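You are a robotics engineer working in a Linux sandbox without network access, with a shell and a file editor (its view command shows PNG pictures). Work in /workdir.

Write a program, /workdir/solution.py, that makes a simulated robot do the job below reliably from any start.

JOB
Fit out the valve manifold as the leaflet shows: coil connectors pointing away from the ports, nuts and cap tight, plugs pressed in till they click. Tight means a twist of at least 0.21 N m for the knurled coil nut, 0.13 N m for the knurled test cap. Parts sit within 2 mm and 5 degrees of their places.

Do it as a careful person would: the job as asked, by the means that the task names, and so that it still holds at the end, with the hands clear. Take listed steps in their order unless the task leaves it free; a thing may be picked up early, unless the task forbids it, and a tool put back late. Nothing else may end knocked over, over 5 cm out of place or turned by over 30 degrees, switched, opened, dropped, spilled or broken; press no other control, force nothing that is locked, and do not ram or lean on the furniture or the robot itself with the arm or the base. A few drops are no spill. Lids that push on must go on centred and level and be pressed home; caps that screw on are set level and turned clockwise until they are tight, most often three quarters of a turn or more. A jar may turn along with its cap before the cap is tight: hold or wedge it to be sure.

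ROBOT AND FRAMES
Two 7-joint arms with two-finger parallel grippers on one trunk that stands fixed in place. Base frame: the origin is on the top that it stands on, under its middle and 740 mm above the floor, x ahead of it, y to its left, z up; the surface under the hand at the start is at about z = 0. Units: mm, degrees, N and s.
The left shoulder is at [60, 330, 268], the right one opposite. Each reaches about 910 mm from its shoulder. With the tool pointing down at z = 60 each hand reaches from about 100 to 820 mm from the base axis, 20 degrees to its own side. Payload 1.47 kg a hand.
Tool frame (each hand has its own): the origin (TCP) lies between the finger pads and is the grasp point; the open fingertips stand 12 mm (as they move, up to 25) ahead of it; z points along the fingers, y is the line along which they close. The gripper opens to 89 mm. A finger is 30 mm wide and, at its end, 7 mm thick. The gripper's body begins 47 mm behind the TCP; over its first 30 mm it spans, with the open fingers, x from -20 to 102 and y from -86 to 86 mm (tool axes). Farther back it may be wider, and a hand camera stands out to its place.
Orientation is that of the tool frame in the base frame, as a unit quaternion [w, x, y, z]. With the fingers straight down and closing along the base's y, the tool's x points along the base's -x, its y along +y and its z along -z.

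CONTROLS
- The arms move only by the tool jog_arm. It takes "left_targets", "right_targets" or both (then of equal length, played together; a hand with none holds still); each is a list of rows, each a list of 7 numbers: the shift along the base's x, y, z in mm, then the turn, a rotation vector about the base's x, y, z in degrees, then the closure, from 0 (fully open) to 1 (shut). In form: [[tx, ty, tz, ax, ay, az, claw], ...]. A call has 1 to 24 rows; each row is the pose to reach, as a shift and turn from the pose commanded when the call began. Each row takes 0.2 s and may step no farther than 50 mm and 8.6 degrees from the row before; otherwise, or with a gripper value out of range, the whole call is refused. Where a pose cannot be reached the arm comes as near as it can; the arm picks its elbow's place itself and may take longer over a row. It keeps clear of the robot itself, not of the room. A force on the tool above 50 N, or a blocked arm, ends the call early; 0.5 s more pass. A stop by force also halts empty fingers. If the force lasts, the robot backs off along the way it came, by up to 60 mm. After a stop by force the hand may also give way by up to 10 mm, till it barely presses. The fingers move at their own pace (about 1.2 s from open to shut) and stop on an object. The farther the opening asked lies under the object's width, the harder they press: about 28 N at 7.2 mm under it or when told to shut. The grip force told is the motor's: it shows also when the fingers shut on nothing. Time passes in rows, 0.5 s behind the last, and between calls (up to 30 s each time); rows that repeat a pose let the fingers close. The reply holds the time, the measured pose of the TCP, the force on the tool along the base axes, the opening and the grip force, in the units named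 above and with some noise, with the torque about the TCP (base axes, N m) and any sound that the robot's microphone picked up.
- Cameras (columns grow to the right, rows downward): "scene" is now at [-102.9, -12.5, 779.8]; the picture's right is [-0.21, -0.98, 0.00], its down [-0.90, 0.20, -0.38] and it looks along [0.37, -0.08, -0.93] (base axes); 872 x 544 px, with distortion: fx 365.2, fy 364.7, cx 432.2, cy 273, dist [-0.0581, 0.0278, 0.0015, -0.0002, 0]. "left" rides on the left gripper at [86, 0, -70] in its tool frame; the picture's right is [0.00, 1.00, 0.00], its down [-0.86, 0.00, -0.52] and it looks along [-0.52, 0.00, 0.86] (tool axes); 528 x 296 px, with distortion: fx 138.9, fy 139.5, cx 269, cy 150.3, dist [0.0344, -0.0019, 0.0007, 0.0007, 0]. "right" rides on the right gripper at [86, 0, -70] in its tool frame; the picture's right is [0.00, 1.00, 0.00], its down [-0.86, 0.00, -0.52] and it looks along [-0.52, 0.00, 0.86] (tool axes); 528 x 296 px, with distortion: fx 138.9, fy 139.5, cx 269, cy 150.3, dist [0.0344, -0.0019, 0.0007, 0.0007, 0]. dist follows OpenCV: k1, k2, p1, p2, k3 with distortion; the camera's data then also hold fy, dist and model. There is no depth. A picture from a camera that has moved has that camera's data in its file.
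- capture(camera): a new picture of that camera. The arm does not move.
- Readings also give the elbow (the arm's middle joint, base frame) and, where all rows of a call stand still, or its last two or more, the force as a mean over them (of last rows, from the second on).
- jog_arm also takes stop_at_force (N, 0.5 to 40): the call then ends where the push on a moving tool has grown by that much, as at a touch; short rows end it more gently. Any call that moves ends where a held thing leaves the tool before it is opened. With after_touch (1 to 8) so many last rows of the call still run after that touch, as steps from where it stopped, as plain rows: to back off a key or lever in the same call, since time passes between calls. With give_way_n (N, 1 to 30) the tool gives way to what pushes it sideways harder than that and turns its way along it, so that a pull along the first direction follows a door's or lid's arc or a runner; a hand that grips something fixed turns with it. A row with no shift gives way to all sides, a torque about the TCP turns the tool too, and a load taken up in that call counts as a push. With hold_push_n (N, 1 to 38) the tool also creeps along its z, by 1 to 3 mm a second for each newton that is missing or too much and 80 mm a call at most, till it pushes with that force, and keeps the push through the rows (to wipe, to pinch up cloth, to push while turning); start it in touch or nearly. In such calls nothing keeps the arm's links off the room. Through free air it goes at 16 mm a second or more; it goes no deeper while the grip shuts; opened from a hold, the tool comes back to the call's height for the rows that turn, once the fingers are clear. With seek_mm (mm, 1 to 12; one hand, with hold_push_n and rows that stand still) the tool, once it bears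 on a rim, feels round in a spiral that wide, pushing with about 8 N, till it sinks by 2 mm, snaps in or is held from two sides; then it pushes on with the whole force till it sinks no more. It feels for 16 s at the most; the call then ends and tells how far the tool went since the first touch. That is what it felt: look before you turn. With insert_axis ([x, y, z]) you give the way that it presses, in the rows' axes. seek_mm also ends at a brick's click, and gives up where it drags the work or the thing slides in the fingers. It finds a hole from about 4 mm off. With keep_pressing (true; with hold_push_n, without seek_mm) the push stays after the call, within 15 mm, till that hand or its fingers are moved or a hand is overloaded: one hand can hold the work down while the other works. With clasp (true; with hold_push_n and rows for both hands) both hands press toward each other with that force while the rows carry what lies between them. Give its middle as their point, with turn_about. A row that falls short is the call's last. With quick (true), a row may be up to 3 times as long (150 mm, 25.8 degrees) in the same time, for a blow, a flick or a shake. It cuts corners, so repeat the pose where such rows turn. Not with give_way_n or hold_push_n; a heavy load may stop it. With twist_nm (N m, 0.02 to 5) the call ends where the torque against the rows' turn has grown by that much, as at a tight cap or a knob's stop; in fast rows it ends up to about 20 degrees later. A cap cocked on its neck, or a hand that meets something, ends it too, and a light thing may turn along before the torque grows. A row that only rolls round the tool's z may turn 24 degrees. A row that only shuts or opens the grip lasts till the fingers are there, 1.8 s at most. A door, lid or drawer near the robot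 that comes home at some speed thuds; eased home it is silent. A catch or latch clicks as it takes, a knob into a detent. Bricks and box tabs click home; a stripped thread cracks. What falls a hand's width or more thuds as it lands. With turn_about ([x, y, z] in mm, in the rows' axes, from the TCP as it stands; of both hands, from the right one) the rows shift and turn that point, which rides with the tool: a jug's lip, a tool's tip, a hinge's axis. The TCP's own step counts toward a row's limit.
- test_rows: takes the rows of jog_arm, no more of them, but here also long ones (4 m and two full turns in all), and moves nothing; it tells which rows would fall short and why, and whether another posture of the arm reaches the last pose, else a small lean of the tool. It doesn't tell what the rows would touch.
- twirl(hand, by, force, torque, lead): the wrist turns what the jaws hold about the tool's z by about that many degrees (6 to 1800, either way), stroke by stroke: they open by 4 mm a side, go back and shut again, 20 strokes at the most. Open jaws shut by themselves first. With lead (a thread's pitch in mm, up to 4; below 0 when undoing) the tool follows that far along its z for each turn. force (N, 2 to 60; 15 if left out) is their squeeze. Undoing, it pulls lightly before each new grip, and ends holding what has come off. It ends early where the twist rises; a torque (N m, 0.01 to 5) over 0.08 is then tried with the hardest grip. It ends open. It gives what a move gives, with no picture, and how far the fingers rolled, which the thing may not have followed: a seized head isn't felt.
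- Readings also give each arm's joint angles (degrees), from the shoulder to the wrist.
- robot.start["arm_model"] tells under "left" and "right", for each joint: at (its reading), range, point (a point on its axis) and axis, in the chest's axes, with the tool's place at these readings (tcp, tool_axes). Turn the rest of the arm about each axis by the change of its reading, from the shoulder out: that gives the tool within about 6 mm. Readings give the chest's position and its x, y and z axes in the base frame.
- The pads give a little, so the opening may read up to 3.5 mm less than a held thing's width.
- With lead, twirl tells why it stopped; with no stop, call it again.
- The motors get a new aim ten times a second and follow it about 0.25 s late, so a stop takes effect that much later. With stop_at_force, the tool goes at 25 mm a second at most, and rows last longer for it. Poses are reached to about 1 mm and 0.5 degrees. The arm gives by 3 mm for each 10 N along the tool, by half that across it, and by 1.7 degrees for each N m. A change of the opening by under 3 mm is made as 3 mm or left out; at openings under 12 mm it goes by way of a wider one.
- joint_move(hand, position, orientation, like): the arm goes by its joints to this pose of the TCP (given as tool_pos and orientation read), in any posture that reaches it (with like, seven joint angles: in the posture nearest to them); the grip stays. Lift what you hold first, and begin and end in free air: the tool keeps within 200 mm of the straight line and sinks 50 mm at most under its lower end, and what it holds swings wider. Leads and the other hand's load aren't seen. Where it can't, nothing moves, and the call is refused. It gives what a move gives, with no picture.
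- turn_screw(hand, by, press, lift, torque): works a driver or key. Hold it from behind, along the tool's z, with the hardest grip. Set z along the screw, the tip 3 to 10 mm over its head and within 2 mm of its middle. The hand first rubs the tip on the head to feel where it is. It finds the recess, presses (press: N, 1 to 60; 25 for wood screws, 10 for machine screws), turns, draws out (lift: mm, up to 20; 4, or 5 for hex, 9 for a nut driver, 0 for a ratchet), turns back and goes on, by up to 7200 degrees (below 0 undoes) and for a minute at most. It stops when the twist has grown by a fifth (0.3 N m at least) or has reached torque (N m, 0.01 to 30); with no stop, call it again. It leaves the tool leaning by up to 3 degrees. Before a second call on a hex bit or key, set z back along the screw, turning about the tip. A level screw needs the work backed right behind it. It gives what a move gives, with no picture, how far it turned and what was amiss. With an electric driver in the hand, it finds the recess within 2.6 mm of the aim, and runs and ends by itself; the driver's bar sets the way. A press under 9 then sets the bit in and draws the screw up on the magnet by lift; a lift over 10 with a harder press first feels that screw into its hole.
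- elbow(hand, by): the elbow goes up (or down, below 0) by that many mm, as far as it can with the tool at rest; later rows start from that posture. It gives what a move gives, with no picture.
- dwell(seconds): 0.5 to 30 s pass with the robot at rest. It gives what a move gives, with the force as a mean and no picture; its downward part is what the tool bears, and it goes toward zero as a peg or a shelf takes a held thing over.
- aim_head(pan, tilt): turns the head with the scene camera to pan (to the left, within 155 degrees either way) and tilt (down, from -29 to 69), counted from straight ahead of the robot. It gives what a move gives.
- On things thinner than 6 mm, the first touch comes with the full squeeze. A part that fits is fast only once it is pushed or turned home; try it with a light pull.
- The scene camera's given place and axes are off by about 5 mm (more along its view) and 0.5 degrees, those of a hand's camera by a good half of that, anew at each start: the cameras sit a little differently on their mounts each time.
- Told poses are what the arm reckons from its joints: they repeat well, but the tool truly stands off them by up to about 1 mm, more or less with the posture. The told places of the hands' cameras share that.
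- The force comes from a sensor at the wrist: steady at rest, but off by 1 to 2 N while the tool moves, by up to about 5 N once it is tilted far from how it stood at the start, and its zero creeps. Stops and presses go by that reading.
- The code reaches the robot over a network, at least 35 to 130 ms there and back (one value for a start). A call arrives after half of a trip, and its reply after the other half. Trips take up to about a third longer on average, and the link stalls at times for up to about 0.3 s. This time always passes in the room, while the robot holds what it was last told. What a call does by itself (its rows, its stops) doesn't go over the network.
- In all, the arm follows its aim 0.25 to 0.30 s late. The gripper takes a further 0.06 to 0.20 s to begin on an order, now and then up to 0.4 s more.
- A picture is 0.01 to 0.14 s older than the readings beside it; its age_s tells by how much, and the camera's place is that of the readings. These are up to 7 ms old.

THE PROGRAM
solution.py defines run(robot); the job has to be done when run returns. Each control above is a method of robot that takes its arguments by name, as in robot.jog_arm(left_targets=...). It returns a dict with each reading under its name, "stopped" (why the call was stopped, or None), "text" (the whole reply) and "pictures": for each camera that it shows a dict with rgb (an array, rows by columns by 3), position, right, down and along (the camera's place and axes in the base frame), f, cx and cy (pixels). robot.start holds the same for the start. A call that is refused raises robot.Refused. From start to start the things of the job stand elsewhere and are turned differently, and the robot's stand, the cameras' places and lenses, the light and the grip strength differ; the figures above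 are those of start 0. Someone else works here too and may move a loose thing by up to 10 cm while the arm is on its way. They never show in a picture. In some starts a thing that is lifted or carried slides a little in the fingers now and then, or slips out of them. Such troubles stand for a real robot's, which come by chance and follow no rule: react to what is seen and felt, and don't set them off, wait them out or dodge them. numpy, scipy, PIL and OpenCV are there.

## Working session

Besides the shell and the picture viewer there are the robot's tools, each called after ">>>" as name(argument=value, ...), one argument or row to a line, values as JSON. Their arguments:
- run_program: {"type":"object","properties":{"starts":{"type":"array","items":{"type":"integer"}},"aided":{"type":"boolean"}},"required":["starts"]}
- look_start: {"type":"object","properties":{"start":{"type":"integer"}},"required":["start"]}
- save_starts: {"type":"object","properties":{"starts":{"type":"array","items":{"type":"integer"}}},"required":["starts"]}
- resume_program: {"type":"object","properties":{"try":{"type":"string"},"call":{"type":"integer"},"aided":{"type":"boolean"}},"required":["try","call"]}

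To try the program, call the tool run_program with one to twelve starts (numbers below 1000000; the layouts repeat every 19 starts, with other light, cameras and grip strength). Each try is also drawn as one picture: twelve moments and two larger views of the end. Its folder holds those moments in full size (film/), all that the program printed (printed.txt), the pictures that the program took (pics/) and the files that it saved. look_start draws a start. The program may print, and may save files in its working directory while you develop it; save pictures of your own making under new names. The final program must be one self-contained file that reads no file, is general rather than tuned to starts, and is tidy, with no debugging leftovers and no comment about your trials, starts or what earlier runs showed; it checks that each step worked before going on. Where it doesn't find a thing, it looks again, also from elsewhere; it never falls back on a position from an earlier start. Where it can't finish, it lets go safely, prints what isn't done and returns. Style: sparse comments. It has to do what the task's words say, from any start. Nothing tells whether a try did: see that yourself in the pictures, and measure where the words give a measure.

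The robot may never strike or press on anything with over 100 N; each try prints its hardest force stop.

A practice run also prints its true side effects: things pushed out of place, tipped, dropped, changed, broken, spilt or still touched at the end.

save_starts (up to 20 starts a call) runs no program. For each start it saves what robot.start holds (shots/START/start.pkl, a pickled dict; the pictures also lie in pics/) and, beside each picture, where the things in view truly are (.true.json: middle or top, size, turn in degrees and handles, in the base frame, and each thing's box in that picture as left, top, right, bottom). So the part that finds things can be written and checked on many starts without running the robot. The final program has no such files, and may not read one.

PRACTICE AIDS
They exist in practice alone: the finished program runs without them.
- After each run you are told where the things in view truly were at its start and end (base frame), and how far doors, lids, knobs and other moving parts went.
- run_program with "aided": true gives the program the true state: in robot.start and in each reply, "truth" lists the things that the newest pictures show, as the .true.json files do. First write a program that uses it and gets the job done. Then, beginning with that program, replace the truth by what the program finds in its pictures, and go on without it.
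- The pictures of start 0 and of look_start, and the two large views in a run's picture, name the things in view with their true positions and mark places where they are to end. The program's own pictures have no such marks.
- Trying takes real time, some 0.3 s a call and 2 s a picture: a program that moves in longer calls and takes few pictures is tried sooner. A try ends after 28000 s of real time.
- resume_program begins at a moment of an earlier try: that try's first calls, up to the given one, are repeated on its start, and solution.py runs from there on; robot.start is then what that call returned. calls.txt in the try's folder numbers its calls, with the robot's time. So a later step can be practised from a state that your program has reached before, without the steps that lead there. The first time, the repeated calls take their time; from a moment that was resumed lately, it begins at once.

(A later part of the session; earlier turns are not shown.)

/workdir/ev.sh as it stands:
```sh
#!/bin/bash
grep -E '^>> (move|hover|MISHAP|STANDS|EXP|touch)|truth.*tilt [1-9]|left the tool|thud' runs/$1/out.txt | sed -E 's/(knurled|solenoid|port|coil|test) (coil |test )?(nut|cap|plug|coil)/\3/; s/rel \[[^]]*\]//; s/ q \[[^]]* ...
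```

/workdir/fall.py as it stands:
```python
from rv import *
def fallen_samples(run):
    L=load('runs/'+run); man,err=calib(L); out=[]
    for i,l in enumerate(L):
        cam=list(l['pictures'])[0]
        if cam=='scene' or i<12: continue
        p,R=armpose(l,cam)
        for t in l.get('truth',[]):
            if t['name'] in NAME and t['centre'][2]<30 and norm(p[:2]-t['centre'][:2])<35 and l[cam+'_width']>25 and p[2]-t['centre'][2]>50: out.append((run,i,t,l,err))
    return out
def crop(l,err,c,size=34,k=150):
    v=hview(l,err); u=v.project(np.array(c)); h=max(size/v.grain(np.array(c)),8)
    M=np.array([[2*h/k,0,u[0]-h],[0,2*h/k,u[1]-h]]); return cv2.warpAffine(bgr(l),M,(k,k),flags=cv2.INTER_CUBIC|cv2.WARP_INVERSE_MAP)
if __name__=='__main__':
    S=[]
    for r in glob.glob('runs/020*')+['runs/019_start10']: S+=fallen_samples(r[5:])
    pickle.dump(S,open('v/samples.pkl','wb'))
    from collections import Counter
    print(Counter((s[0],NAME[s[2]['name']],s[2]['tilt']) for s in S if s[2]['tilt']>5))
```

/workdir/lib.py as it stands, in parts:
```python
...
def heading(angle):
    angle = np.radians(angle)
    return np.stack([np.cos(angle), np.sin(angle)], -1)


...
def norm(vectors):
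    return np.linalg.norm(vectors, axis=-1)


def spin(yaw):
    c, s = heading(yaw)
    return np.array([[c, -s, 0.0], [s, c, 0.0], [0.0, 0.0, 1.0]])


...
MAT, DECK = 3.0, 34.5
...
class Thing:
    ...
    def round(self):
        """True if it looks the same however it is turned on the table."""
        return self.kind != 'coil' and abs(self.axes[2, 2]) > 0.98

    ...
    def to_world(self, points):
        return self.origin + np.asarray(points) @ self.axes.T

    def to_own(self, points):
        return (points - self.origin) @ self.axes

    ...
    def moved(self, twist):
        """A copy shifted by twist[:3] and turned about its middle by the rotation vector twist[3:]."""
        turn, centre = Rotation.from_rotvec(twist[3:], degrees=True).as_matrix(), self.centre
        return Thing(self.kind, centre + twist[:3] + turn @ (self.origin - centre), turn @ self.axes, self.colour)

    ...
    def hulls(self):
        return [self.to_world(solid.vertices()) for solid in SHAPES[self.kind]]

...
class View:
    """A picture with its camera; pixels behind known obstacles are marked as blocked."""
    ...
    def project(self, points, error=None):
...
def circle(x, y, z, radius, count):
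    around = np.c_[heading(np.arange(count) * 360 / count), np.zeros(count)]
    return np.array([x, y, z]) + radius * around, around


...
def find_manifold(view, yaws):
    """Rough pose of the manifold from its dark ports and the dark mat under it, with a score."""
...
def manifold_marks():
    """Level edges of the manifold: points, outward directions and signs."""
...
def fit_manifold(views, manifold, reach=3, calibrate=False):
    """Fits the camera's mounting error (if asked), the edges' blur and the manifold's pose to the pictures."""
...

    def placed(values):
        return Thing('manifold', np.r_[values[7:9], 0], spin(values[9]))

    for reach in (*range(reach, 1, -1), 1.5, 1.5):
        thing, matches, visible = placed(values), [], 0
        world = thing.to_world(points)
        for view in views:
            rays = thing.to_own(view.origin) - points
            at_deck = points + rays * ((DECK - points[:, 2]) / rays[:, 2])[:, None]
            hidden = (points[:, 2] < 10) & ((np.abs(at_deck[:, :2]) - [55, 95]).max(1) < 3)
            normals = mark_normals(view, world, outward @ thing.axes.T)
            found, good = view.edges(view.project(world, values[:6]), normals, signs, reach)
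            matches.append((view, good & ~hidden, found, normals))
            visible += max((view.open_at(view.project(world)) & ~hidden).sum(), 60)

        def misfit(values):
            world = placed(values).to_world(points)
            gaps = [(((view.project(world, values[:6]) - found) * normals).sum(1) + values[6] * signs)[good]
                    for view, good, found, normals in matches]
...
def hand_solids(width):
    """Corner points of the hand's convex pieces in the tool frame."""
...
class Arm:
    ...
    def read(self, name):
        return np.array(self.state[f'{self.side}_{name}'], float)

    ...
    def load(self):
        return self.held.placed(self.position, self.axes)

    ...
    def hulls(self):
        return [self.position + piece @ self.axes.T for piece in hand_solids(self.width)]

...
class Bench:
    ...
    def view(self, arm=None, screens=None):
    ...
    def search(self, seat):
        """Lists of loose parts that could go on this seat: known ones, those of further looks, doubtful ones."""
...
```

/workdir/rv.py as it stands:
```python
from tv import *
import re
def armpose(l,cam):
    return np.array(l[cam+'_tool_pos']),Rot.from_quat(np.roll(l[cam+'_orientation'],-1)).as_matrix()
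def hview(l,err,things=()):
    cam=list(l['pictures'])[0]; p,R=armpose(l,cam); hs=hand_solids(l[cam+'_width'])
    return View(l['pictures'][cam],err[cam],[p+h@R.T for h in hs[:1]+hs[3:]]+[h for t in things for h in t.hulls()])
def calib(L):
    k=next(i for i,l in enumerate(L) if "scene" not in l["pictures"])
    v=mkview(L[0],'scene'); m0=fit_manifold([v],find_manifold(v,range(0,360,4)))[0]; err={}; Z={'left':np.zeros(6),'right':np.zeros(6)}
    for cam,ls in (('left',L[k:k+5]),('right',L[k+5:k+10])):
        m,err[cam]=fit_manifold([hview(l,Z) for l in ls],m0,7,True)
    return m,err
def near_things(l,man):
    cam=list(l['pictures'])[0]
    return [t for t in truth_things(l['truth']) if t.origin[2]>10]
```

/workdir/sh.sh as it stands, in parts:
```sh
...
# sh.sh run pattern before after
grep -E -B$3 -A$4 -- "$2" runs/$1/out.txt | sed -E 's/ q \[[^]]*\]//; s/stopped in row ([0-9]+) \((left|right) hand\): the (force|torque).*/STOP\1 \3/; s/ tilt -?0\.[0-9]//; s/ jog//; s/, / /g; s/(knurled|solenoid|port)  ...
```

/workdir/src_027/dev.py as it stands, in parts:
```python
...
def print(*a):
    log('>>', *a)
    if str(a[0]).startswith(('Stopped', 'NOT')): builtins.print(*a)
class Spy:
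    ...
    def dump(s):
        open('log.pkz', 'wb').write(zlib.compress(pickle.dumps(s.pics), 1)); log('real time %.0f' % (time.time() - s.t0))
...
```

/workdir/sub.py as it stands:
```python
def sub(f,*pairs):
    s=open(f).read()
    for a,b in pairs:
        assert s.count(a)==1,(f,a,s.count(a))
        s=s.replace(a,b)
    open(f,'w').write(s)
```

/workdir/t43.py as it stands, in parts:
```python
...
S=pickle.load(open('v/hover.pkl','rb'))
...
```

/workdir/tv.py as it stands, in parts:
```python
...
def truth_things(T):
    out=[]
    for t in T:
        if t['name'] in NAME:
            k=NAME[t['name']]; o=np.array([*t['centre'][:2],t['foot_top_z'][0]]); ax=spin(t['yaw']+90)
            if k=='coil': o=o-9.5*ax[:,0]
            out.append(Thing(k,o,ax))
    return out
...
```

View /workdir/v/a.png

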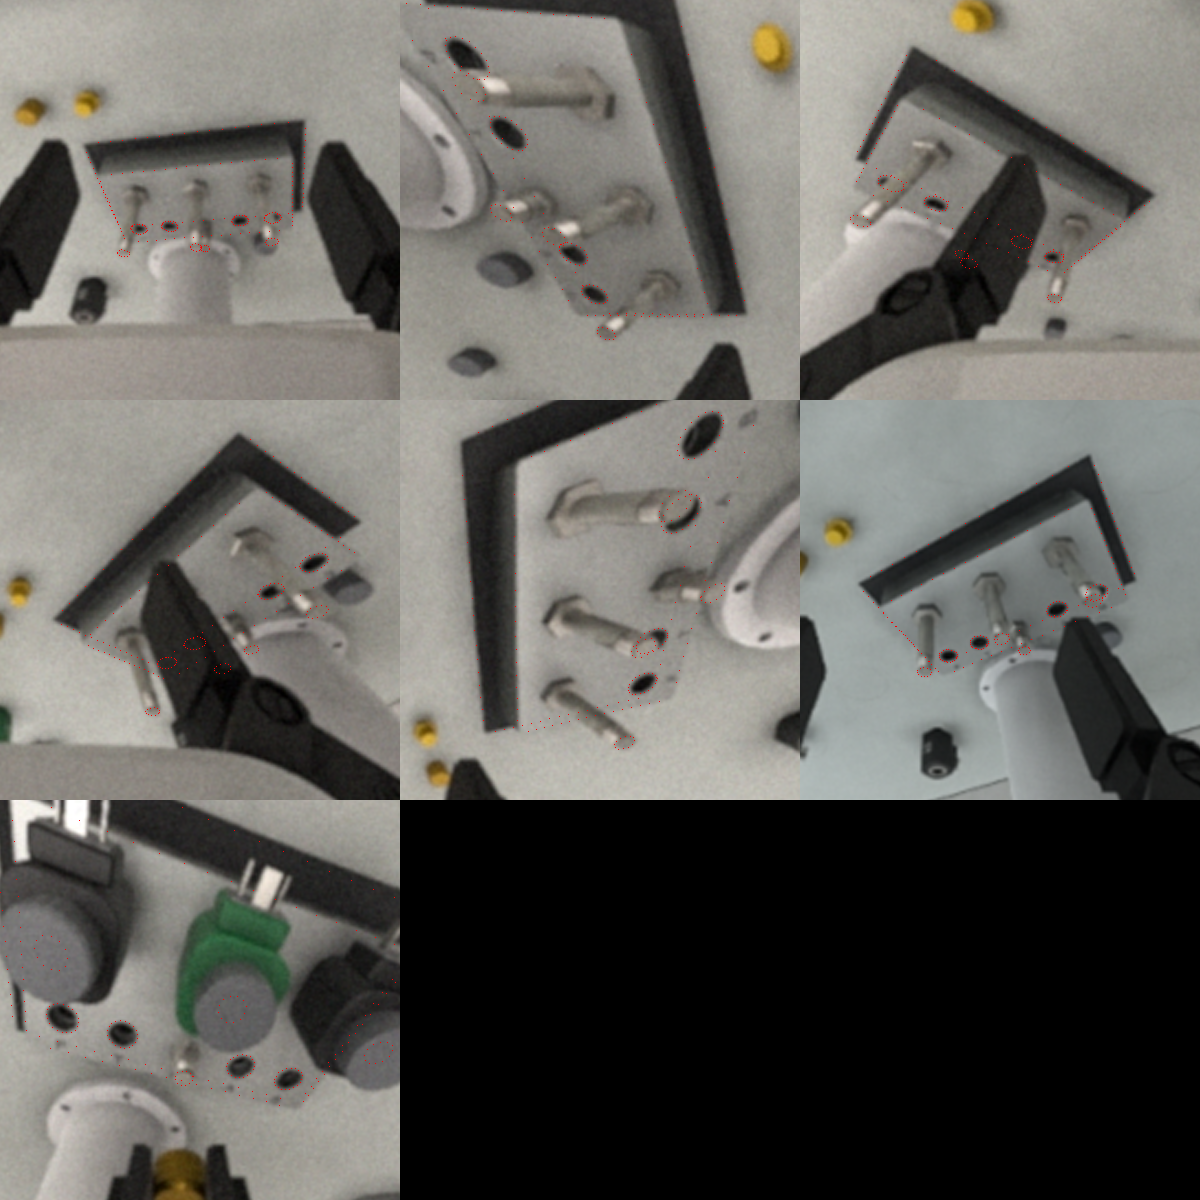

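```bash
cd /workdir && cp lib.py lib_old.py && python - <<'EOF'
from sub import sub
sub('src/b_vision.py',("""            rays = thing.to_own(view.origin) - points
            at_deck = points + rays * ((DECK - points[:, 2]) / rays[:, 2])[:, None]
            hidden = (points[:, 2] < 10) & ((np.abs(at_deck[:, :2]) - [55, 95]).max(1) < 3)
""","""            # The deck can hide the mat's edge, and its own edge shows only against its side or the mat.
            rays = thing.to_own(view.origin) - points
            at_deck, at_mat = (np.abs(points + rays * (z - points[:, 2:]) / rays[:, 2:])[:, :2] for z in (DECK, MAT))
            hidden = (points[:, 2] == MAT) & (at_deck < [58, 98]).all(1) | (signs < 0) & (at_mat > [68, 113]).any(1)
"""))
EOF
./build.sh final; cat > t58.py <<'EOF'
# tracking scores: right prior vs displaced prior; old vs new
from fall import *
import lib_old, multiprocessing as mp
def one(r):
    L=load(r); txt=open(r+'/out.txt').read().split('\n'); out=[]; rng=np.random.default_rng(0)
    k=next(i for i,l in enumerate(L) if "scene" not in l["pictures"])
    if sum('>> calib' in t for t in txt)!=2 or 'scene' in L[k+5]['pictures']: k+=6*('scene' in L[k+5]['pictures'])
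    fur=[Thing('mast',np.zeros(3)),Thing('column',np.array([60.,330,0])),Thing('column',np.array([60.,-330,0]))]
    Z={'left':np.zeros(6),'right':np.zeros(6)}; tm=[t for l in L for t in l.get('truth',[]) if 'manifold' in t['name']][0]['centre']; prior=Thing('manifold',np.r_[tm[:2],0.]+[3,-3,0])
    E={}
    for name,f in (('old',lib_old.fit_manifold),('new',fit_manifold)):
        E[name]={}
        for cam,ls in (('left',L[k:k+5]),('right',L[k+5:k+10])):
            m,E[name][cam]=f([hview(l,Z,fur) for l in ls],prior,7,True); out.append((name,'cal',m.score,*(m.origin[:2]-tm[:2]),m.yaw,r))
    pics=[int(txt[j].split()[-1]) for i,t in enumerate(txt) if t.startswith('>> track') for j in [max(j for j in range(i) if ' capture ' in txt[j])]]
    for i in pics[:11]:
        l=L[i]; T=[t for t in truth_things([t for t in l['truth'] if t.get('tilt',0)<10]) if t.origin[2]>20]; tm=[t for t in l['truth'] if 'manifold' in t['name']]
        if not tm: continue
        tm=tm[0]; true=Thing('manifold',np.r_[tm['centre'][:2],0.],spin(tm['yaw']+90))
        for name,f in (('old',lib_old.fit_manifold),('new',fit_manifold)):
            v=hview(l,E[name],T); m=max((f([v],true.moved(np.r_[1,-1,0,0,0,.5]),reach)[0] for reach in (3,7)),key=lambda t:t.score)
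            out.append((name,'track',m.score,*(m.origin[:2]-true.origin[:2]),m.yaw-true.yaw,r+':%d'%i))
        off=true.moved(np.r_[rng.uniform(15,50)*heading(rng.uniform(0,360)),0,0,0,rng.uniform(-10,10)])
        m=max((fit_manifold([v],off,reach)[0] for reach in (3,7)),key=lambda t:t.score)
        if norm(m.origin-true.origin)>5: out.append(('new','off',m.score,0,0,0,r+':%d'%i))
    return out
if __name__=='__main__':
    R=sum(mp.Pool(2).map(one,sorted(glob.glob('runs/033*')+glob.glob('runs/025*')),1),[]); pickle.dump(R,open('v/tr.pkl','wb'))
    for key in sorted({r[:2] for r in R}):
        Q=[r for r in R if r[:2]==key]; A=np.array([r[2:6] for r in Q]); print(*key,len(Q),'score',np.percentile(A[:,0],[0,2,10,50,90,98,100]).round(2),'mean',A[:,1:].mean(0).round(2),'sd',A[:,1:].std(0).round(2),'max',abs(A[:,1:]).max(0).round(1),[r[6][5:] for r in sorted(Q,key=lambda r:r[2])[:3]])
EOF
time python t58.py
```

```text
1504 solution.py
new cal 44 score [0.69 0.71 0.77 0.83 0.87 0.89 0.9 ] mean [ 0.11  0.43 -0.04] sd [0.8  0.86 0.18] max [2.  2.2 0.4] ['033_start44', '033_start52', '033_start48']
new off 211 score [0.   0.04 0.05 0.13 0.35 0.39 0.47] mean [0. 0. 0.] sd [0. 0. 0.] max [0. 0. 0.] ['025_start30:40', '025_start14:36', '025_start20:39']
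new track 223 score [0.53 0.71 0.79 0.92 0.97 0.98 1.  ] mean [ 0.13  0.38 -0.05] sd [0.9  0.89 0.2 ] max [2.5 2.  0.7] ['025_start19:19', '033_start44:24', '033_start46:15']
old cal 44 score [0.61 0.63 0.68 0.74 0.78 0.81 0.82] mean [ 0.1   0.42 -0.04] sd [0.8  0.86 0.18] max [2.  2.2 0.4] ['033_start44', '033_start52', '033_start48']
old track 223 score [0.5  0.62 0.69 0.83 0.92 0.96 0.98] mean [ 0.14  0.37 -0.06] sd [0.9  0.89 0.2 ] max [2.5 2.  0.7] ['025_start19:19', '033_start44:24', '025_start19:15']
real	1m37.820s
user	3m7.858s
sys	0m2.210s
```

```bash
cd /workdir && cat > t59.py <<'EOF'
from fall import *
import multiprocessing as mp
fur=[Thing('mast',np.zeros(3)),Thing('column',np.array([60.,330,0])),Thing('column',np.array([60.,-330,0]))]
def one(r):
    L=load(r); out=[]; S=[i for i,l in enumerate(L) if 'scene' in l['pictures']]
    for i in S[:1]+S[2:][:2]+S[4:][-2:]:
        l=L[i]; tm=[t for t in l['truth'] if 'manifold' in t['name']]
        if not tm: continue
        tm=tm[0]; true=Thing('manifold',np.r_[tm['centre'][:2],0.],spin(tm['yaw']+90)); T=[t for t in truth_things([t for t in l['truth'] if t.get('tilt',0)<10]) if t.origin[2]>20]
        v=View(l['pictures']['scene'],np.zeros(6),[h for t in fur for h in t.hulls()]); m=find_manifold(v,np.arange(-40,41,4)); f=fit_manifold([v],m)[0]
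        g=fit_manifold([v],true,7)[0]
        out.append('%d:n%d r%.1f f%.2f e%.0f g%.2f'%(i,len(T),m.score,f.score,norm(f.origin-true.origin),g.score))
    return r[5:]+' '+' | '.join(out)
if __name__=='__main__':
    print('\n'.join(mp.Pool(2).map(one,sorted(glob.glob('runs/033*')+glob.glob('runs/027*')),1)))
    L=load('runs/033_start44'); Z={'left':np.zeros(6),'right':np.zeros(6)}; prior=Thing('manifold',np.array([215,300,0.]))
    m,Z['left']=fit_manifold([hview(l,Z,fur) for l in L[2:7]],prior,7,True); print(m.score,m.origin,Z['left'])
    for i in [int(t.split()[-1]) for t,u in zip(*(lambda x:(x,x[1:]))([t for t in open('runs/033_start44/out.txt') if ' capture ' in t])) if 'left' in t and 'scene' in u][:14]:
        l=L[i]; T=[t for t in truth_things([t for t in l['truth'] if t.get('tilt',0)<10]) if t.origin[2]>20]
        g=max((fit_manifold([hview(l,Z,T)],prior,reach)[0] for reach in (3,7)),key=lambda t:t.score); print(i,round(g.score,2),g.origin[:2],end='; ')
EOF
time python t59.py
```

```text
027_start39 
027_start40 
027_start41 
027_start42 
027_start43 
027_start44 0:n0 r1.0 f0.16 e332 g0.59 | 7:n0 r1.0 f0.17 e331 g0.59 | 25:n1 r1.3 f0.89 e5 g0.89 | 303:n8 r1.0 f0.59 e8 g0.59 | 304:n8 r0.9 f0.66 e5 g0.64
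027_start45 
027_start46 
027_start47 
027_start48 
027_start49 
027_start50 
033_start39 
033_start44 0:n0 r1.0 f0.23 e328 g0.62 | 7:n0 r1.0 f0.21 e328 g0.61 | 25:n1 r1.0 f0.21 e327 g0.67 | 149:n6 r1.0 f0.21 e330 g0.41 | 155:n6 r1.0 f0.20 e330 g0.41
033_start46 
033_start48 
033_start50 
033_start51 
033_start52 
033_start53 
033_start54 
033_start55 
0.5706806282722513 [216.56 302.43   0.  ] [ 1.86  2.57 -1.79  0.05 -0.36 -0.27]
6 0.49 [215.42 302.53]; 24 0.67 [215.64 302.07]; 57 0.68 [213.54 301.69]; 62 0.67 [213.8  302.58]; 67 0.78 [213.85 302.36]; 94 0.62 [213.69 302.16]; 100 0.6 [214.75 302.58]; 106 0.62 [215.17 301.17]; 112 0.64 [213.69 302.22]; 118 0.68 [213.36 302.07]; 124 0.59 [215.03 301.52]; 130 0.76 [213.39 302.02]; 136 0.74 [213.82 302.59]; 142 0.76 [213.79 302.33]; 
real	0m15.132s
user	0m21.928s
sys	0m3.227s
```

```bash
cd /workdir && grep -E "^#([0-9]|1[0-9]|2[0-9]|3[0-2]) " runs/033_start44/out.txt | sed -E 's/F \[.*Mz [-0-9.]*//' | cut -c1-130; cat > t60.py <<'EOF'
from fall import *
fur=[Thing('mast',np.zeros(3)),Thing('column',np.array([60.,330,0])),Thing('column',np.array([60.,-330,0]))]
L=load('runs/033_start44'); Z={'left':np.zeros(6),'right':np.zeros(6)}; prior=Thing('manifold',np.array([215,300,0.]))
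for ls in (L[2:7],L[8:13],L[2:7]+L[8:13]):
    for reach in (4,7,10):
        m,e=fit_manifold([hview(l,Z,fur) for l in ls],prior,reach,True); print(len(ls),reach,round(m.score,2),m.origin[:2],e)
print([l['pictures']['left']['age_s'] for l in L[2:7]+L[8:13]])
EOF
python t60.py
```

```text
#1 jog l t5 [320.1, 640.1, 249.5] yaw -129.9 tilt 0.2  w 88.8 q [-20, -15, -27, 127, -7, 66, 6]    
#2 jog r t9 [353.7, -314.2, 281.2] yaw -112.8 tilt 0.2  w 88.8 q [11, -37, -6, 140, -4, 76, -60]    
#3 jog r t13 [319.5, -640.2, 249.8] yaw 130.1 tilt -0.1  w 88.8 q [-28, -14, -21, 127, -5, 66, 4]    
#4 head {'pan': 0, 'tilt': 64}
#5 capture scene pic 0
#6 capture scene pic 1
#7 jog l t24 [399.8, 276.4, 175.2] yaw 171.2 tilt -0.1  w 88.8 q [9, -21, 0, 147, 0, 54, 0]    
#8 capture left pic 2
#9 jog l t27 [400.1, 277.5, 175.0] yaw -88.9 tilt -0.2  w 88.8 q [-8, -22, 16, 147, 7, 54, 94]    
#10 capture left pic 3
#11 jog l t30 [399.9, 277.0, 139.8] yaw -139.0 tilt 0.1  w 88.8 q [0, -17, 9, 150, 3, 47, 47]    
#12 capture left pic 4
#13 jog l t33 [399.8, 276.9, 140.9] yaw 121.2 tilt -0.1  w 88.8 q [14, -17, -5, 150, -2, 47, -48]    
#14 capture left pic 5
#15 jog l t36 [400.4, 276.9, 174.5] yaw 71.2 tilt -0.1  w 88.8 q [21, -21, -12, 146, -5, 54, -96]    
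#16 capture left pic 6
#17 jog l t39 [360.0, 459.1, 212.5] yaw 153.3 tilt 0.4  w 88.8 q [-5, -29, -16, 146, -9, 62, -42]    
#18 jog l t42 [319.7, 640.3, 250.1] yaw -129.9 tilt 0.1  w 88.8 q [-26, -14, -22, 127, -6, 66, 5]    
#19 head {'pan': 0, 'tilt': 64}
#20 capture scene pic 7
#21 jog l t49 [319.9, 301.3, 174.9] yaw 173.8 tilt 0.1  w 88.8 q [4, -41, 3, 160, 2, 60, -1]    
#22 capture left pic 8
#23 jog l t52 [320.1, 301.7, 174.8] yaw -86.4 tilt 0.1  w 88.8 q [-18, -44, 23, 160, 18, 62, 84]    
#24 capture left pic 9
#25 jog l t54 [320.7, 301.8, 140.2] yaw -136.1 tilt -0.1  w 88.8 q [-7, -37, 14, 164, 11, 53, 42]    
#26 capture left pic 10
#27 jog l t58 [319.6, 301.8, 140.0] yaw 123.9 tilt 0.1  w 88.8 q [13, -37, -7, 164, -5, 53, -46]    
#28 capture left pic 11
#29 jog l t60 [319.9, 302.0, 175.5] yaw 73.7 tilt 0.0  w 88.8 q [24, -42, -17, 160, -13, 62, -89]    
#30 capture left pic 12
#31 jog l t64 [320.3, 463.8, 210.8] yaw 154.9 tilt 0.1  w 88.8 q [-6, -37, -18, 151, -12, 65, -42]    
#32 jog l t67 [320.2, 640.8, 249.4] yaw -130.2 tilt -0.1  w 88.8 q [-25, -14, -23, 127, -6, 66, 5]    
5 4 0.58 [216.55 302.44] [ 1.86  2.57 -1.8   0.05 -0.36 -0.27]
5 7 0.57 [216.56 302.43] [ 1.86  2.57 -1.79  0.05 -0.36 -0.27]
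5 10 0.57 [216.57 302.44] [ 1.87  2.55 -1.79  0.04 -0.36 -0.27]
5 4 0.69 [216.07 302.16] [ 1.81  1.3  -1.42 -0.17 -0.33 -0.25]
5 7 0.68 [216.08 302.16] [ 1.81  1.29 -1.41 -0.17 -0.33 -0.25]
5 10 0.69 [216.08 302.16] [ 1.82  1.31 -1.41 -0.17 -0.33 -0.25]
10 4 0.64 [216.09 301.92] [ 1.92  1.42 -1.56 -0.17 -0.33 -0.41]
10 7 0.64 [216.09 301.92] [ 1.91  1.41 -1.56 -0.17 -0.33 -0.41]
10 10 0.64 [216.09 301.91] [ 1.91  1.41 -1.56 -0.17 -0.33 -0.41]
[0.019, 0.024, 0.014, 0.018, 0.041, 0.04, 0.035, 0.025, 0.019, 0.019]
```

```bash
cd /workdir && cat > t61.py <<'EOF'
from fall import *
fur=[Thing('mast',np.zeros(3)),Thing('column',np.array([60.,330,0])),Thing('column',np.array([60.,-330,0]))]
def sview(l,things=fur):
    hs=[h for t in things for h in t.hulls()]
    for cam in ('left','right'):
        p,R=armpose(l,cam); hs+=[p+h@R.T for h in hand_solids(l[cam+'_width'])]
    return View(l['pictures']['scene'],np.zeros(6),hs)
if __name__=='__main__':
    L=load('runs/033_start44'); ims=[]
    for i in (0,149):
        v=sview(L[i]); m=find_manifold(v,range(0,360,4)); f=fit_manifold([v],m)[0]; print(m.score,f.origin,f.yaw,f.score)
        im=bgr(L[i]).copy(); im[v.blocked>0]=im[v.blocked>0]*np.array([1,.7,.7])
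        for q in v.project(f.to_world(manifold_marks()[0])): cv2.circle(im,tuple(q.round().astype(int).tolist()),0,(0,0,255),-1)
        ims.append(cv2.resize(im[100:400,60:560],None,fx=2,fy=2,interpolation=cv2.INTER_CUBIC))
    cv2.imwrite('v/a.png',np.vstack(ims))
EOF
python t61.py
```

```text
0.9581482410430908 [541.98 276.73   0.  ] 0.08019038471022966 0.22624434389140272
0.9616831541061401 [541.89 276.8    0.  ] 0.22075981007595757 0.2081447963800905
```

View /workdir/v/a.png

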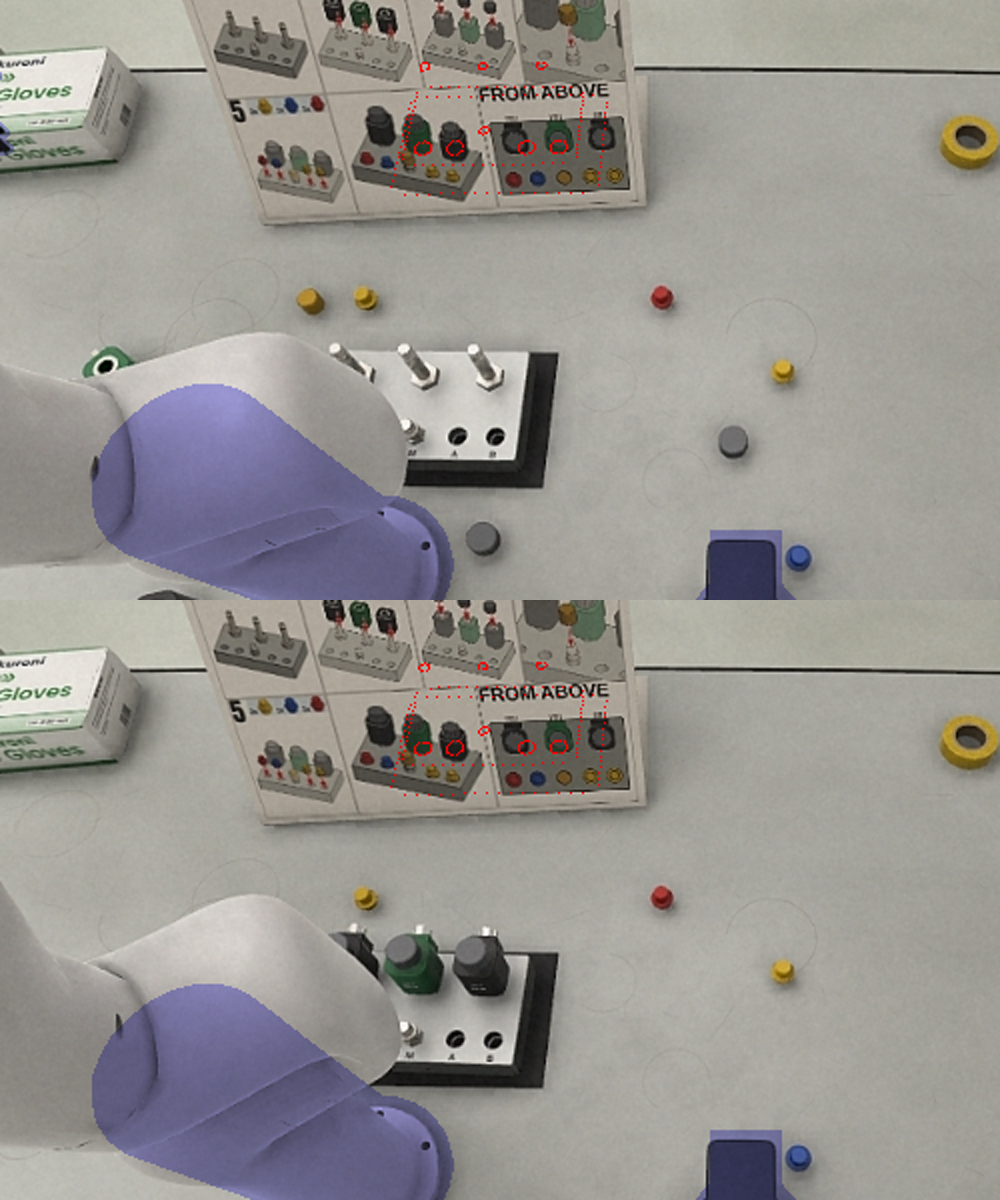

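```bash
cd /workdir && ./ev.sh 033_start53 130 | grep -B22 -A2 -m1 "tilt 6[0-9]"; grep -B9 -A3 -m1 "did not get to its place" runs/033_start53/out.txt | sed -E 's/ q \[[^]]*\]//' | cut -c1-190
```

```text
touch [0.1 -0.3 -0.2]
move plug blue left 0.41 [408.6 76.8 37.5 180 0 ] [232.6 189.5 63.5 222 0 ] 0 True 
hover plug blue 0.81 [408.6 76.7 11.5] up=[0 0 1.] yaw 0 [0.1 -0 0 ]
touch [0.3 -0.1 7.9]
move plug yellow left 0.4 [305.9 -17.5 37.5 236 0 ] [233 111.5 63.5 236 0 ] 0 True 
hover plug yellow 0.71 [306.2 -17 11.5] up=[0 0 1.] yaw 0 [0.3 0.6 0 ]
EXP slip row 8
MISHAP the part slipped out of the fingers
 truth plug [235, 111, 44] yaw -159 tilt 56 [26, 61]
move plug yellow left 1.59 [120.8 25.4 40.1 263.4 -12 ] [230.5 109.1 66.1 96.7 -12 ] 0 True 
hover plug yellow 0.69 [118.2 25.6 11.5] up=[0 0 1.] yaw 0 [0.9 0.5 0 ]
 truth plug [235, 111, 44] yaw -159 tilt 56 [26, 61]
MISHAP the hand did not get to its place
move plug yellow left 0.4 [379.1 -29.8 37.5 236 0 ] [232.4 111.1 63.5 236 0 ] 0 True 
hover plug yellow 0.72 [379.7 -29 11.5] up=[0 0 1.] yaw 0 [0.6 0.8 0 ]
EXP slip row 4
#429 jog l t1009 [335.2, 76.4, 175.4] yaw -166.6 tilt -0 F [1.1, -0.1, 0.2] Mz 0.01 w 23.7 thud 
MISHAP the part slipped out of the fingers
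 truth plug [373, -62, 12] yaw 1 tilt 180 [0, 23]
move plug yellow right 0.41 [371.7 -61 37.5 124 0 ] [232.4 111.1 63.5 110 0 ] 0 True 
 truth plug [373, -62, 12] yaw 1 tilt 180 [0, 23]
hover plug yellow 0.73 [372 -61.5 11.5] up=[0 0 1.] yaw 0 [0.3 -0.5 0 ]
 truth plug [235, 112, 43] yaw -157 tilt 65 [27, 59]
 truth plug [233, 111, 120] yaw 15 tilt 180 [109, 132]
MISHAP the hand did not get to its place
#405 jog l t963 [122.3, 25.9, 40.4] yaw -175.3 tilt -12.1 F [0.7, 0.9, -0.1] Mz 0.05 w 29.9 {'stop_at_force': 6}   
#406 jog l t964 [122.3, 26.0, 40.4] yaw -175.3 tilt -12.0 F [0.64, 0.76, -0.27] Mz 0.04 w 14.8    
#407 jog l t968 [320.0, 61.5, 174.6] yaw 145.9 tilt -11.9 F [0.6, 0.8, -0.2] Mz 0.06 w 14.8    
#408 jog l t972 [229.7, 109.1, 150.0] yaw 44.4 tilt -12.0 F [0.9, -0.2, 0.6] Mz 0.05 w 14.8    
#409 capture left pic 64
   truth port plug [235.0, 111.0, 44.0] rel [   5.3    1.9 -106. ] yaw -159.0 tilt 56 [26.0, 61.0]
   truth port plug [232.0, 112.0, 121.0] rel [  2.3   2.9 -29. ] yaw -68.0 tilt 0 [109.0, 133.0]
>> track 0.81 [264.3 150.2   0. ] 0.1
#410 jog l t974 [230.7, 106.1, 92.6] yaw 44.1 tilt -11.8 F [0.9, 0.5, 9.1] Mz 0.05 w 14.8    
>> MISHAP the hand did not get to its place
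#411 jog l t976 [229.8, 107.4, 104.2] yaw 44.1 tilt -11.7 F [0.85, -0.1, 0.66] Mz 0.04 w 14.8 {'stop_at_force': 25}   
#412 jog l t977 [229.7, 108.0, 174.2] yaw 44.1 tilt -11.7 F [0.68, 0.45, 0.94] Mz 0.05 w 14.8    
#413 test l every row is in reach
```

```bash
cd /workdir && python - <<'EOF'
import glob,re
import numpy as np
seen=set()
for f in sorted(glob.glob('runs/0[123]*/out.txt')):
    T=open(f).read().split('\n'); man=None; mv=None
    for i,t in enumerate(T):
        if t.startswith('>> calib'): man=np.array(t.split('[')[1].split(']')[0].split(),float)
        if t.startswith('>> move'): mv=t; exp=False
        if 'EXP' in t: exp=True
        if 'left the tool' in t and mv and not exp and man is not None:
            p=np.array(t.split('[')[1].split(']')[0].split(','),float); pick=np.array(mv.split('[')[1].split(']')[0].split(),float)
            key=(f.split('_')[1],mv.split()[2],tuple((p/10).round()))
            if key in seen: continue
            seen.add(key); d=np.abs(p[:2]-man[:2])-[55,95]
            print(f[5:-8],mv.split()[2],'row',re.search(r'row (\d+)',t).group(1),'moved %.0f'%np.linalg.norm(p[:2]-pick[:2]),'z%.0f'%p[2],'deck %.0f'%d.max(),end=' | ')
EOF
```

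```text
020_start10 nut row 13 moved 150 z175 deck 68 | 020_start10 nut row 5 moved 0 z175 deck 94 | 020_start10 cap row 8 moved 100 z174 deck 95 | 020_start10 cap row 6 moved 53 z175 deck 105 | 020_start14 coil row 4 moved 17 z175 deck 82 | 020_start15 nut row 14 moved 222 z175 deck 142 | 020_start15 nut row 5 moved 2 z172 deck 73 | 022_start0 coil row 5 moved 18 z175 deck 254 | 024_start23 coil row 5 moved 48 z174 deck 197 | 024_start25 nut row 11 moved 342 z175 deck 49 | 024_start25 nut row 6 moved 168 z175 deck 50 | 024_start37 nut row 14 moved 122 z174 deck 40 | 024_start9 cap row 9 moved 349 z173 deck 109 | 025_start19 coil row 4 moved 18 z175 deck 188 | 025_start19 nut row 15 moved 128 z176 deck 0 | 025_start19 nut row 15 moved 18 z176 deck 178 | 025_start22 coil row 4 moved 14 z174 deck 238 | 025_start30 coil row 12 moved 126 z176 deck 238 | 025_start30 nut row 15 moved 225 z176 deck 20 | 025_start32 nut row 8 moved 55 z175 deck 60 | 025_start32 nut row 8 moved 362 z174 deck 46 | 025_start35 coil row 4 moved 18 z175 deck 126 | 026_start24 plug row 10 moved 150 z175 deck 214 | 026_start38 nut row 11 moved 109 z174 deck 22 | 027_start44 nut row 1 moved 15 z32 deck 22 | 027_start46 coil row 4 moved 5 z176 deck 68 | 027_start46 coil row 9 moved 143 z174 deck 196 | 027_start46 coil row 5 moved 2 z174 deck 91 | 027_start48 coil row 5 moved 43 z175 deck 135 | 027_start50 coil row 6 moved 1 z175 deck 443 | 033_start46 coil row 4 moved 24 z174 deck 309 | 033_start46 coil row 7 moved 271 z175 deck 324 | 033_start46 coil row 6 moved 2 z175 deck 223 | 033_start46 coil row 11 moved 438 z175 deck 103 | 033_start46 plug row 12 moved 87 z175 deck 18 | 033_start50 coil row 5 moved 1 z175 deck 344 | 033_start50 coil row 7 moved 19 z175 deck 192 | 033_start50 plug row 13 moved 92 z175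 deck 54 | 033_start51 coil row 6 moved 237 z175 deck 442 | 033_start51 coil row 5 moved 37 z175 deck 186 | 033_start52 coil row 5 moved 8 z175 deck 66 | 033_start52 cap row 6 moved 1 z175 deck 110 | 033_start52 cap row 4 moved 3 z164 deck 112 | 033_start55 coil row 5 moved 35 z175 deck 128 | 033_start55 coil row 12 moved 33 z175 deck 103 | 033_start55 coil row 13 moved 71 z175 deck 115 | 033_start55 coil row 5 moved 25 z175 deck 160 | 
```

```bash
cd /workdir && for s in 46 50 55; do echo == $s; ./ev.sh 033_start$s 125 | grep -E "move coil|EXP|jog|touch" | sed -E 's/F \[.*Mz [-0-9.]*//; s/stopped in row/row/; s/move coil //; s/\((left|right) hand.*//; s/ 0 (True|False)//' | awk '/^touch/{c++; if(c>=3){print; exit}} {print}' | cut -c1-100; done
```

```text
== 46
grey right 0.04 [378.1 68 46.1 233.7 0 ] [290.4 -37.7 89.1 128 0 ] 
touch [1.4 -0.6 45.7]
green left 0.98 [254.8 306.2 46.1 233.6 0 ] [290.7 -99.2 89.1 61.5 0 ] 
#63 jog l t134 [278.8, 305.2, 174.1] yaw -134.5 tilt -0.1  w 0 row 4 
green left 0 [298.8 362.7 31.6 233.8 -38 ] [369.9 97.6 31.9 180 52 ] up=[1 0 0.] yaw -118
EXP slip row 11
#77 jog l t159 [340.6, 253.5, 174.7] yaw -163.5 tilt -6.3  w 46.8 thud 
green left 0 [437.7 298.1 31.1 196.5 -38 ] [370.3 97.3 29.2 180 52 ] up=[0 1 0.] yaw 12
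green left 0 [438.7 299.4 31.1 186.4 -38 ] [370.3 97.3 29.2 180 52 ] up=[0 -1 0.] yaw 2
green left 0 [436.1 297.7 32.3 196 -30 ] [369.3 98 27.5 180 60 ] up=[0 1 0.] yaw 11
green left 0 [435.2 297.9 32.3 194.1 -30 ] [369.3 98 27.5 180 60 ] up=[0 -1 0.] yaw 9
green left 1.5 [437.3 297.9 31.1 193.5 -38 ] [370.3 97.3 29.2 180 52 ] up=[0 -1 0.] yaw 9
green left 1.5 [436 297.3 32.3 192.5 -30 ] [369.3 98 27.5 180 60 ] up=[0 -1 0.] yaw 8
EXP slip row 4
#139 jog l t291 [393.3, 259, 175] yaw 178.6 tilt -18.4  w 52.9 thud 
green left 1.5 [421.4 300.6 32.3 191.1 -30 ] [369.3 98 27.5 180 60 ] up=[0 -1 0.] yaw 6
green left 0.92 [387 86.3 32.3 179.4 -30 ] [369.3 98 27.5 180 60 ] up=[0 1 0.] yaw -37
green right 0.01 [383.4 97.3 32.9 182.6 -30 ] [229.4 319.7 30 237 60 ] up=[1 0 0.] yaw -124
#185 jog r t400 [229, 319.8, 175.3] yaw -47.6 tilt 34.4  w 0 thud row 7 
green left 0 [300 303.4 31.1 147.9 -38 ] [370.3 97.3 29.2 180 52 ] up=[0 1 0.] yaw -38
green right 4 [380 91.7 35 180.4 0 ] [300 210 35 152 0.] up=[1 0 0.] yaw 53
green right 0.22 [300.2 213.4 46.1 158.1 0 ] [290.7 -99.2 89.1 314.7 0 ] 
green left 0.01 [307.8 218.4 31.6 242 -38 ] [376 252 31.9 122.2 52 ] up=[1 0 0.] yaw -142
#252 jog l t564 [306.2, 218.6, 174.6] yaw -142.5 tilt -32.1  w 0 row 6 
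green left 0.03 [459.3 228.9 46.1 255.6 0 ] [290.7 -99.2 89.1 241.5 0 ] 
touch [0.1 0.1 0.1]
grey right 1.18 [233.5 -314.5 48.7 225 -12 ] [286.3 -162.2 91.7 323 -12 ] 
grey right 1.19 [234.1 -319.1 48.7 136.4 -12 ] [286.3 -162.2 91.7 323 -12 ] 
EXP slip row 7
#295 jog r t668 [320.7, -292.6, 174.6] yaw 174.2 tilt -12.1  w 46.8 thud 
grey right 3.04 [198.8 -239.7 32.3 283 -30 ] [372.5 -341.1 27.5 238 60 ] up=[0 -1 0.] yaw -224
grey right 0.27 [381.3 -328.9 46.1 145.4 0 ] [289.5 -162.3 89.1 323.4 0 ] 
grey right 0.06 [369.9 -321.2 28.9 144.3 52 ] [223.5 99.2 34.7 180 -38 ] up=[1 0 0.] yaw -34
#344 jog r t780 [247.3, 99.1, 175] yaw -113.3 tilt -29.8  w 0.3 thud row 11 
grey left 0.08 [388 239.8 46.1 94.6 0 ] [289.5 -162.3 89.1 244.5 0 ] 
grey left 0.02 [391 246.8 31.6 262.7 -38 ] [369.9 97.6 31.9 180 52 ] up=[1 0 0.] yaw -111
grey left 0.03 [382.2 224.3 28.9 266.3 52 ] [308.8 205.6 34.7 180 -38 ] up=[1 0 0.] yaw 68
grey left 0.03 [298.6 210.2 46.1 179.2 0 ] [289.5 -162.3 89.1 244.5 0 ] 
touch [0 -0.3 -0.3]
== 50
grey right 0.02 [285.1 -130.2 46.1 173.7 0 ] [292.3 113.6 89.1 117.4 0 ] 
EXP slip row 5
grey right 0.02 [378.1 159.1 46.1 151.7 0 ] [292.3 113.6 89.1 117.4 0 ] 
grey right 0.1 [405.5 107.9 46.1 150.6 0 ] [292.3 113.6 89.1 117.4 0 ] 
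EXP slip row 4
#65 jog r t142 [340.9, 111.8, 175.3] yaw -176.7 tilt 0.2  w 46.8 thud 
grey left 4.13 [434 -56.1 34.4 58 0 ] [300 240 34.4 236 0 ] up=[0 1 0.] yaw 12
grey left 4.13 [434.7 -56.8 34.4 55.9 0 ] [300 240 34.4 236 0 ] up=[0 -1 0.] yaw 10
grey left 0.28 [294.6 236.5 31.1 55.8 -38 ] [288.9 484.9 29.2 121.9 52 ] up=[0 -1 0.] yaw -146
grey left 0 [305.4 490.4 31.6 212.7 -38 ] [367.4 480.6 31.9 151 52 ] up=[1 0 0.] yaw -114
#128 jog l t282 [304.5, 489.7, 174.8] yaw -114.4 tilt -36  w 0 row 5 
grey left 0 [306.8 479 31.6 222 -38 ] [367.4 480.6 31.9 151 52 ] up=[1 0 0.] yaw -107
grey left 0.22 [381.9 481.3 46.1 151.4 0 ] [292.3 113.6 89.1 42.8 0 ] 
touch [0.3 -0.5 53.1]
green left 0.04 [378.3 320.1 46.1 118.8 0 ] [291.6 51.4 89.1 230 0 ] 
touch [-1.1 -0.3 42.3]
grey right 4.01 [271.5 -79.2 34.4 241.6 0 ] [300 -150 34.4 180 0 ] up=[0 -1 0.] yaw -248
EXP slip row 4
grey right 0 [357.2 -254.5 32.3 182.1 -30 ] [333.5 -161.6 27.5 209.1 60 ] up=[0 -1 0.] yaw 16
#256 jog r t618 [353.2, -235.9, 174.7] yaw -154 tilt -18.6  w 16 thud row 7 
grey right 0 [338.3 -185.4 32.3 170.3 -30 ] [333.5 -161.6 27.5 209.1 60 ] up=[0 1 0.] yaw 18
grey right 0.1 [334.5 -145.7 31.6 296.8 -38 ] [370.3 -231.8 31.9 122.2 52 ] up=[1 0 0.] yaw -29
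grey left 0.17 [382.2 -238.5 46.1 199.9 0 ] [291.9 -10.6 89.1 55.5 0 ] 
touch [-0.2 -1.2 42 ]
== 55
grey right 0.02 [362.1 210.1 46.1 183 0 ] [289.7 13.2 89.1 123.6 0 ] 
EXP slip row 2
#42 jog r t89 [354.6, 170.5, 175.4] yaw -129.1 tilt 0.2  w 46.7 thud 
grey right 0.02 [363.2 208.6 46.1 186.8 0 ] [289.7 13.2 89.1 123.6 0 ] 
#55 jog r t119 [356.3, 173.9, 175] yaw -124.5 tilt 0.2  w 6.8 row 5 
grey right 0.02 [365.8 173.7 46.1 176.1 0 ] [289.7 13.2 89.1 123.6 0 ] 
EXP slip row 11
#68 jog r t149 [289.5, 12.8, 150.1] yaw 179.8 tilt 0.3  w 46.7 thud 
grey right 0.03 [300.4 119.1 46.1 198.5 0 ] [289.7 13.2 89.1 123.6 0 ] 
touch [0.3 0.3 62.7]
#93 jog r t195 [315, 149.2, 174.7] yaw -118.2 tilt 1.3  w 4.9 thud row 12 
grey left 5.32 [437.5 -44.7 33.5 70.1 -25 ] [225 175.4 33.5 180 -25 ] up=[1 0 0.] yaw 25
grey left 0 [224.6 174.5 32.9 180 -30 ] [372.5 161.7 30 150.9 60 ] up=[1 0 0.] yaw -223
EXP slip row 9
#124 jog l t269 [348.9, 168.2, 175.1] yaw 134.6 tilt 2.5  w 46.7 thud 
grey right 0.21 [275.9 89.9 52.7 143.1 -20 ] [264.3 160.3 52.7 180 -20 ] up=[-0 0 -1.] yaw 26
#147 jog r t319 [278.4, 160.9, 175.3] yaw -114.3 tilt -20.1  w 0 thud row 13 
grey left 1.02 [147 117.7 31.6 57.8 -38 ] [369 156.2 31.9 180 52 ] up=[1 0 0.] yaw -10
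grey right 0.09 [379 150.5 46.1 274.5 0 ] [291 13.1 89.1 124.1 0 ] 
touch [0.6 -0.2 42.2]
green left 2.53 [96.9 205 50.3 240.2 -30 ] [228.1 150 50.3 226.9 -30 ] 
#205 jog l t465 [122.1, 205.3, 175.3] yaw 176.7 tilt -29.9  w 5.3 row 5 
green left 4.3 [94.6 152.8 36.6 112.1 -25 ] [306.6 268.4 36.6 180 -25 ] up=[-0 0 -1.] yaw 33
green left 4.01 [305.3 267.9 36.6 180.6 -25 ] [306.4 152.2 36.6 234.9 -25 ] up=[-0 0 -1.] yaw -14
green left 0.01 [289.1 147 31.9 238 52 ] [307.9 144.1 31.6 180 -38 ] up=[-0 0 -1.] yaw 19
green left 4 [304 146.5 33.5 179.4 -25 ] [386.7 210.9 33.5 207.5 -25 ] up=[1 0 0.] yaw -38
green left 0.16 [385.4 212.1 46.1 208.7 0 ] [290.8 -48.9 89.1 58.8 0 ] 
green left 0 [369.3 208.6 28.9 209 52 ] [269.8 298.5 34.7 180 -38 ] up=[1 0 0.] yaw 8
green right 0.32 [259.5 301.7 46.1 278.6 0 ] [290.8 -48.9 89.1 309.5 0 ] 
touch [0.6 -0 52.1]
```

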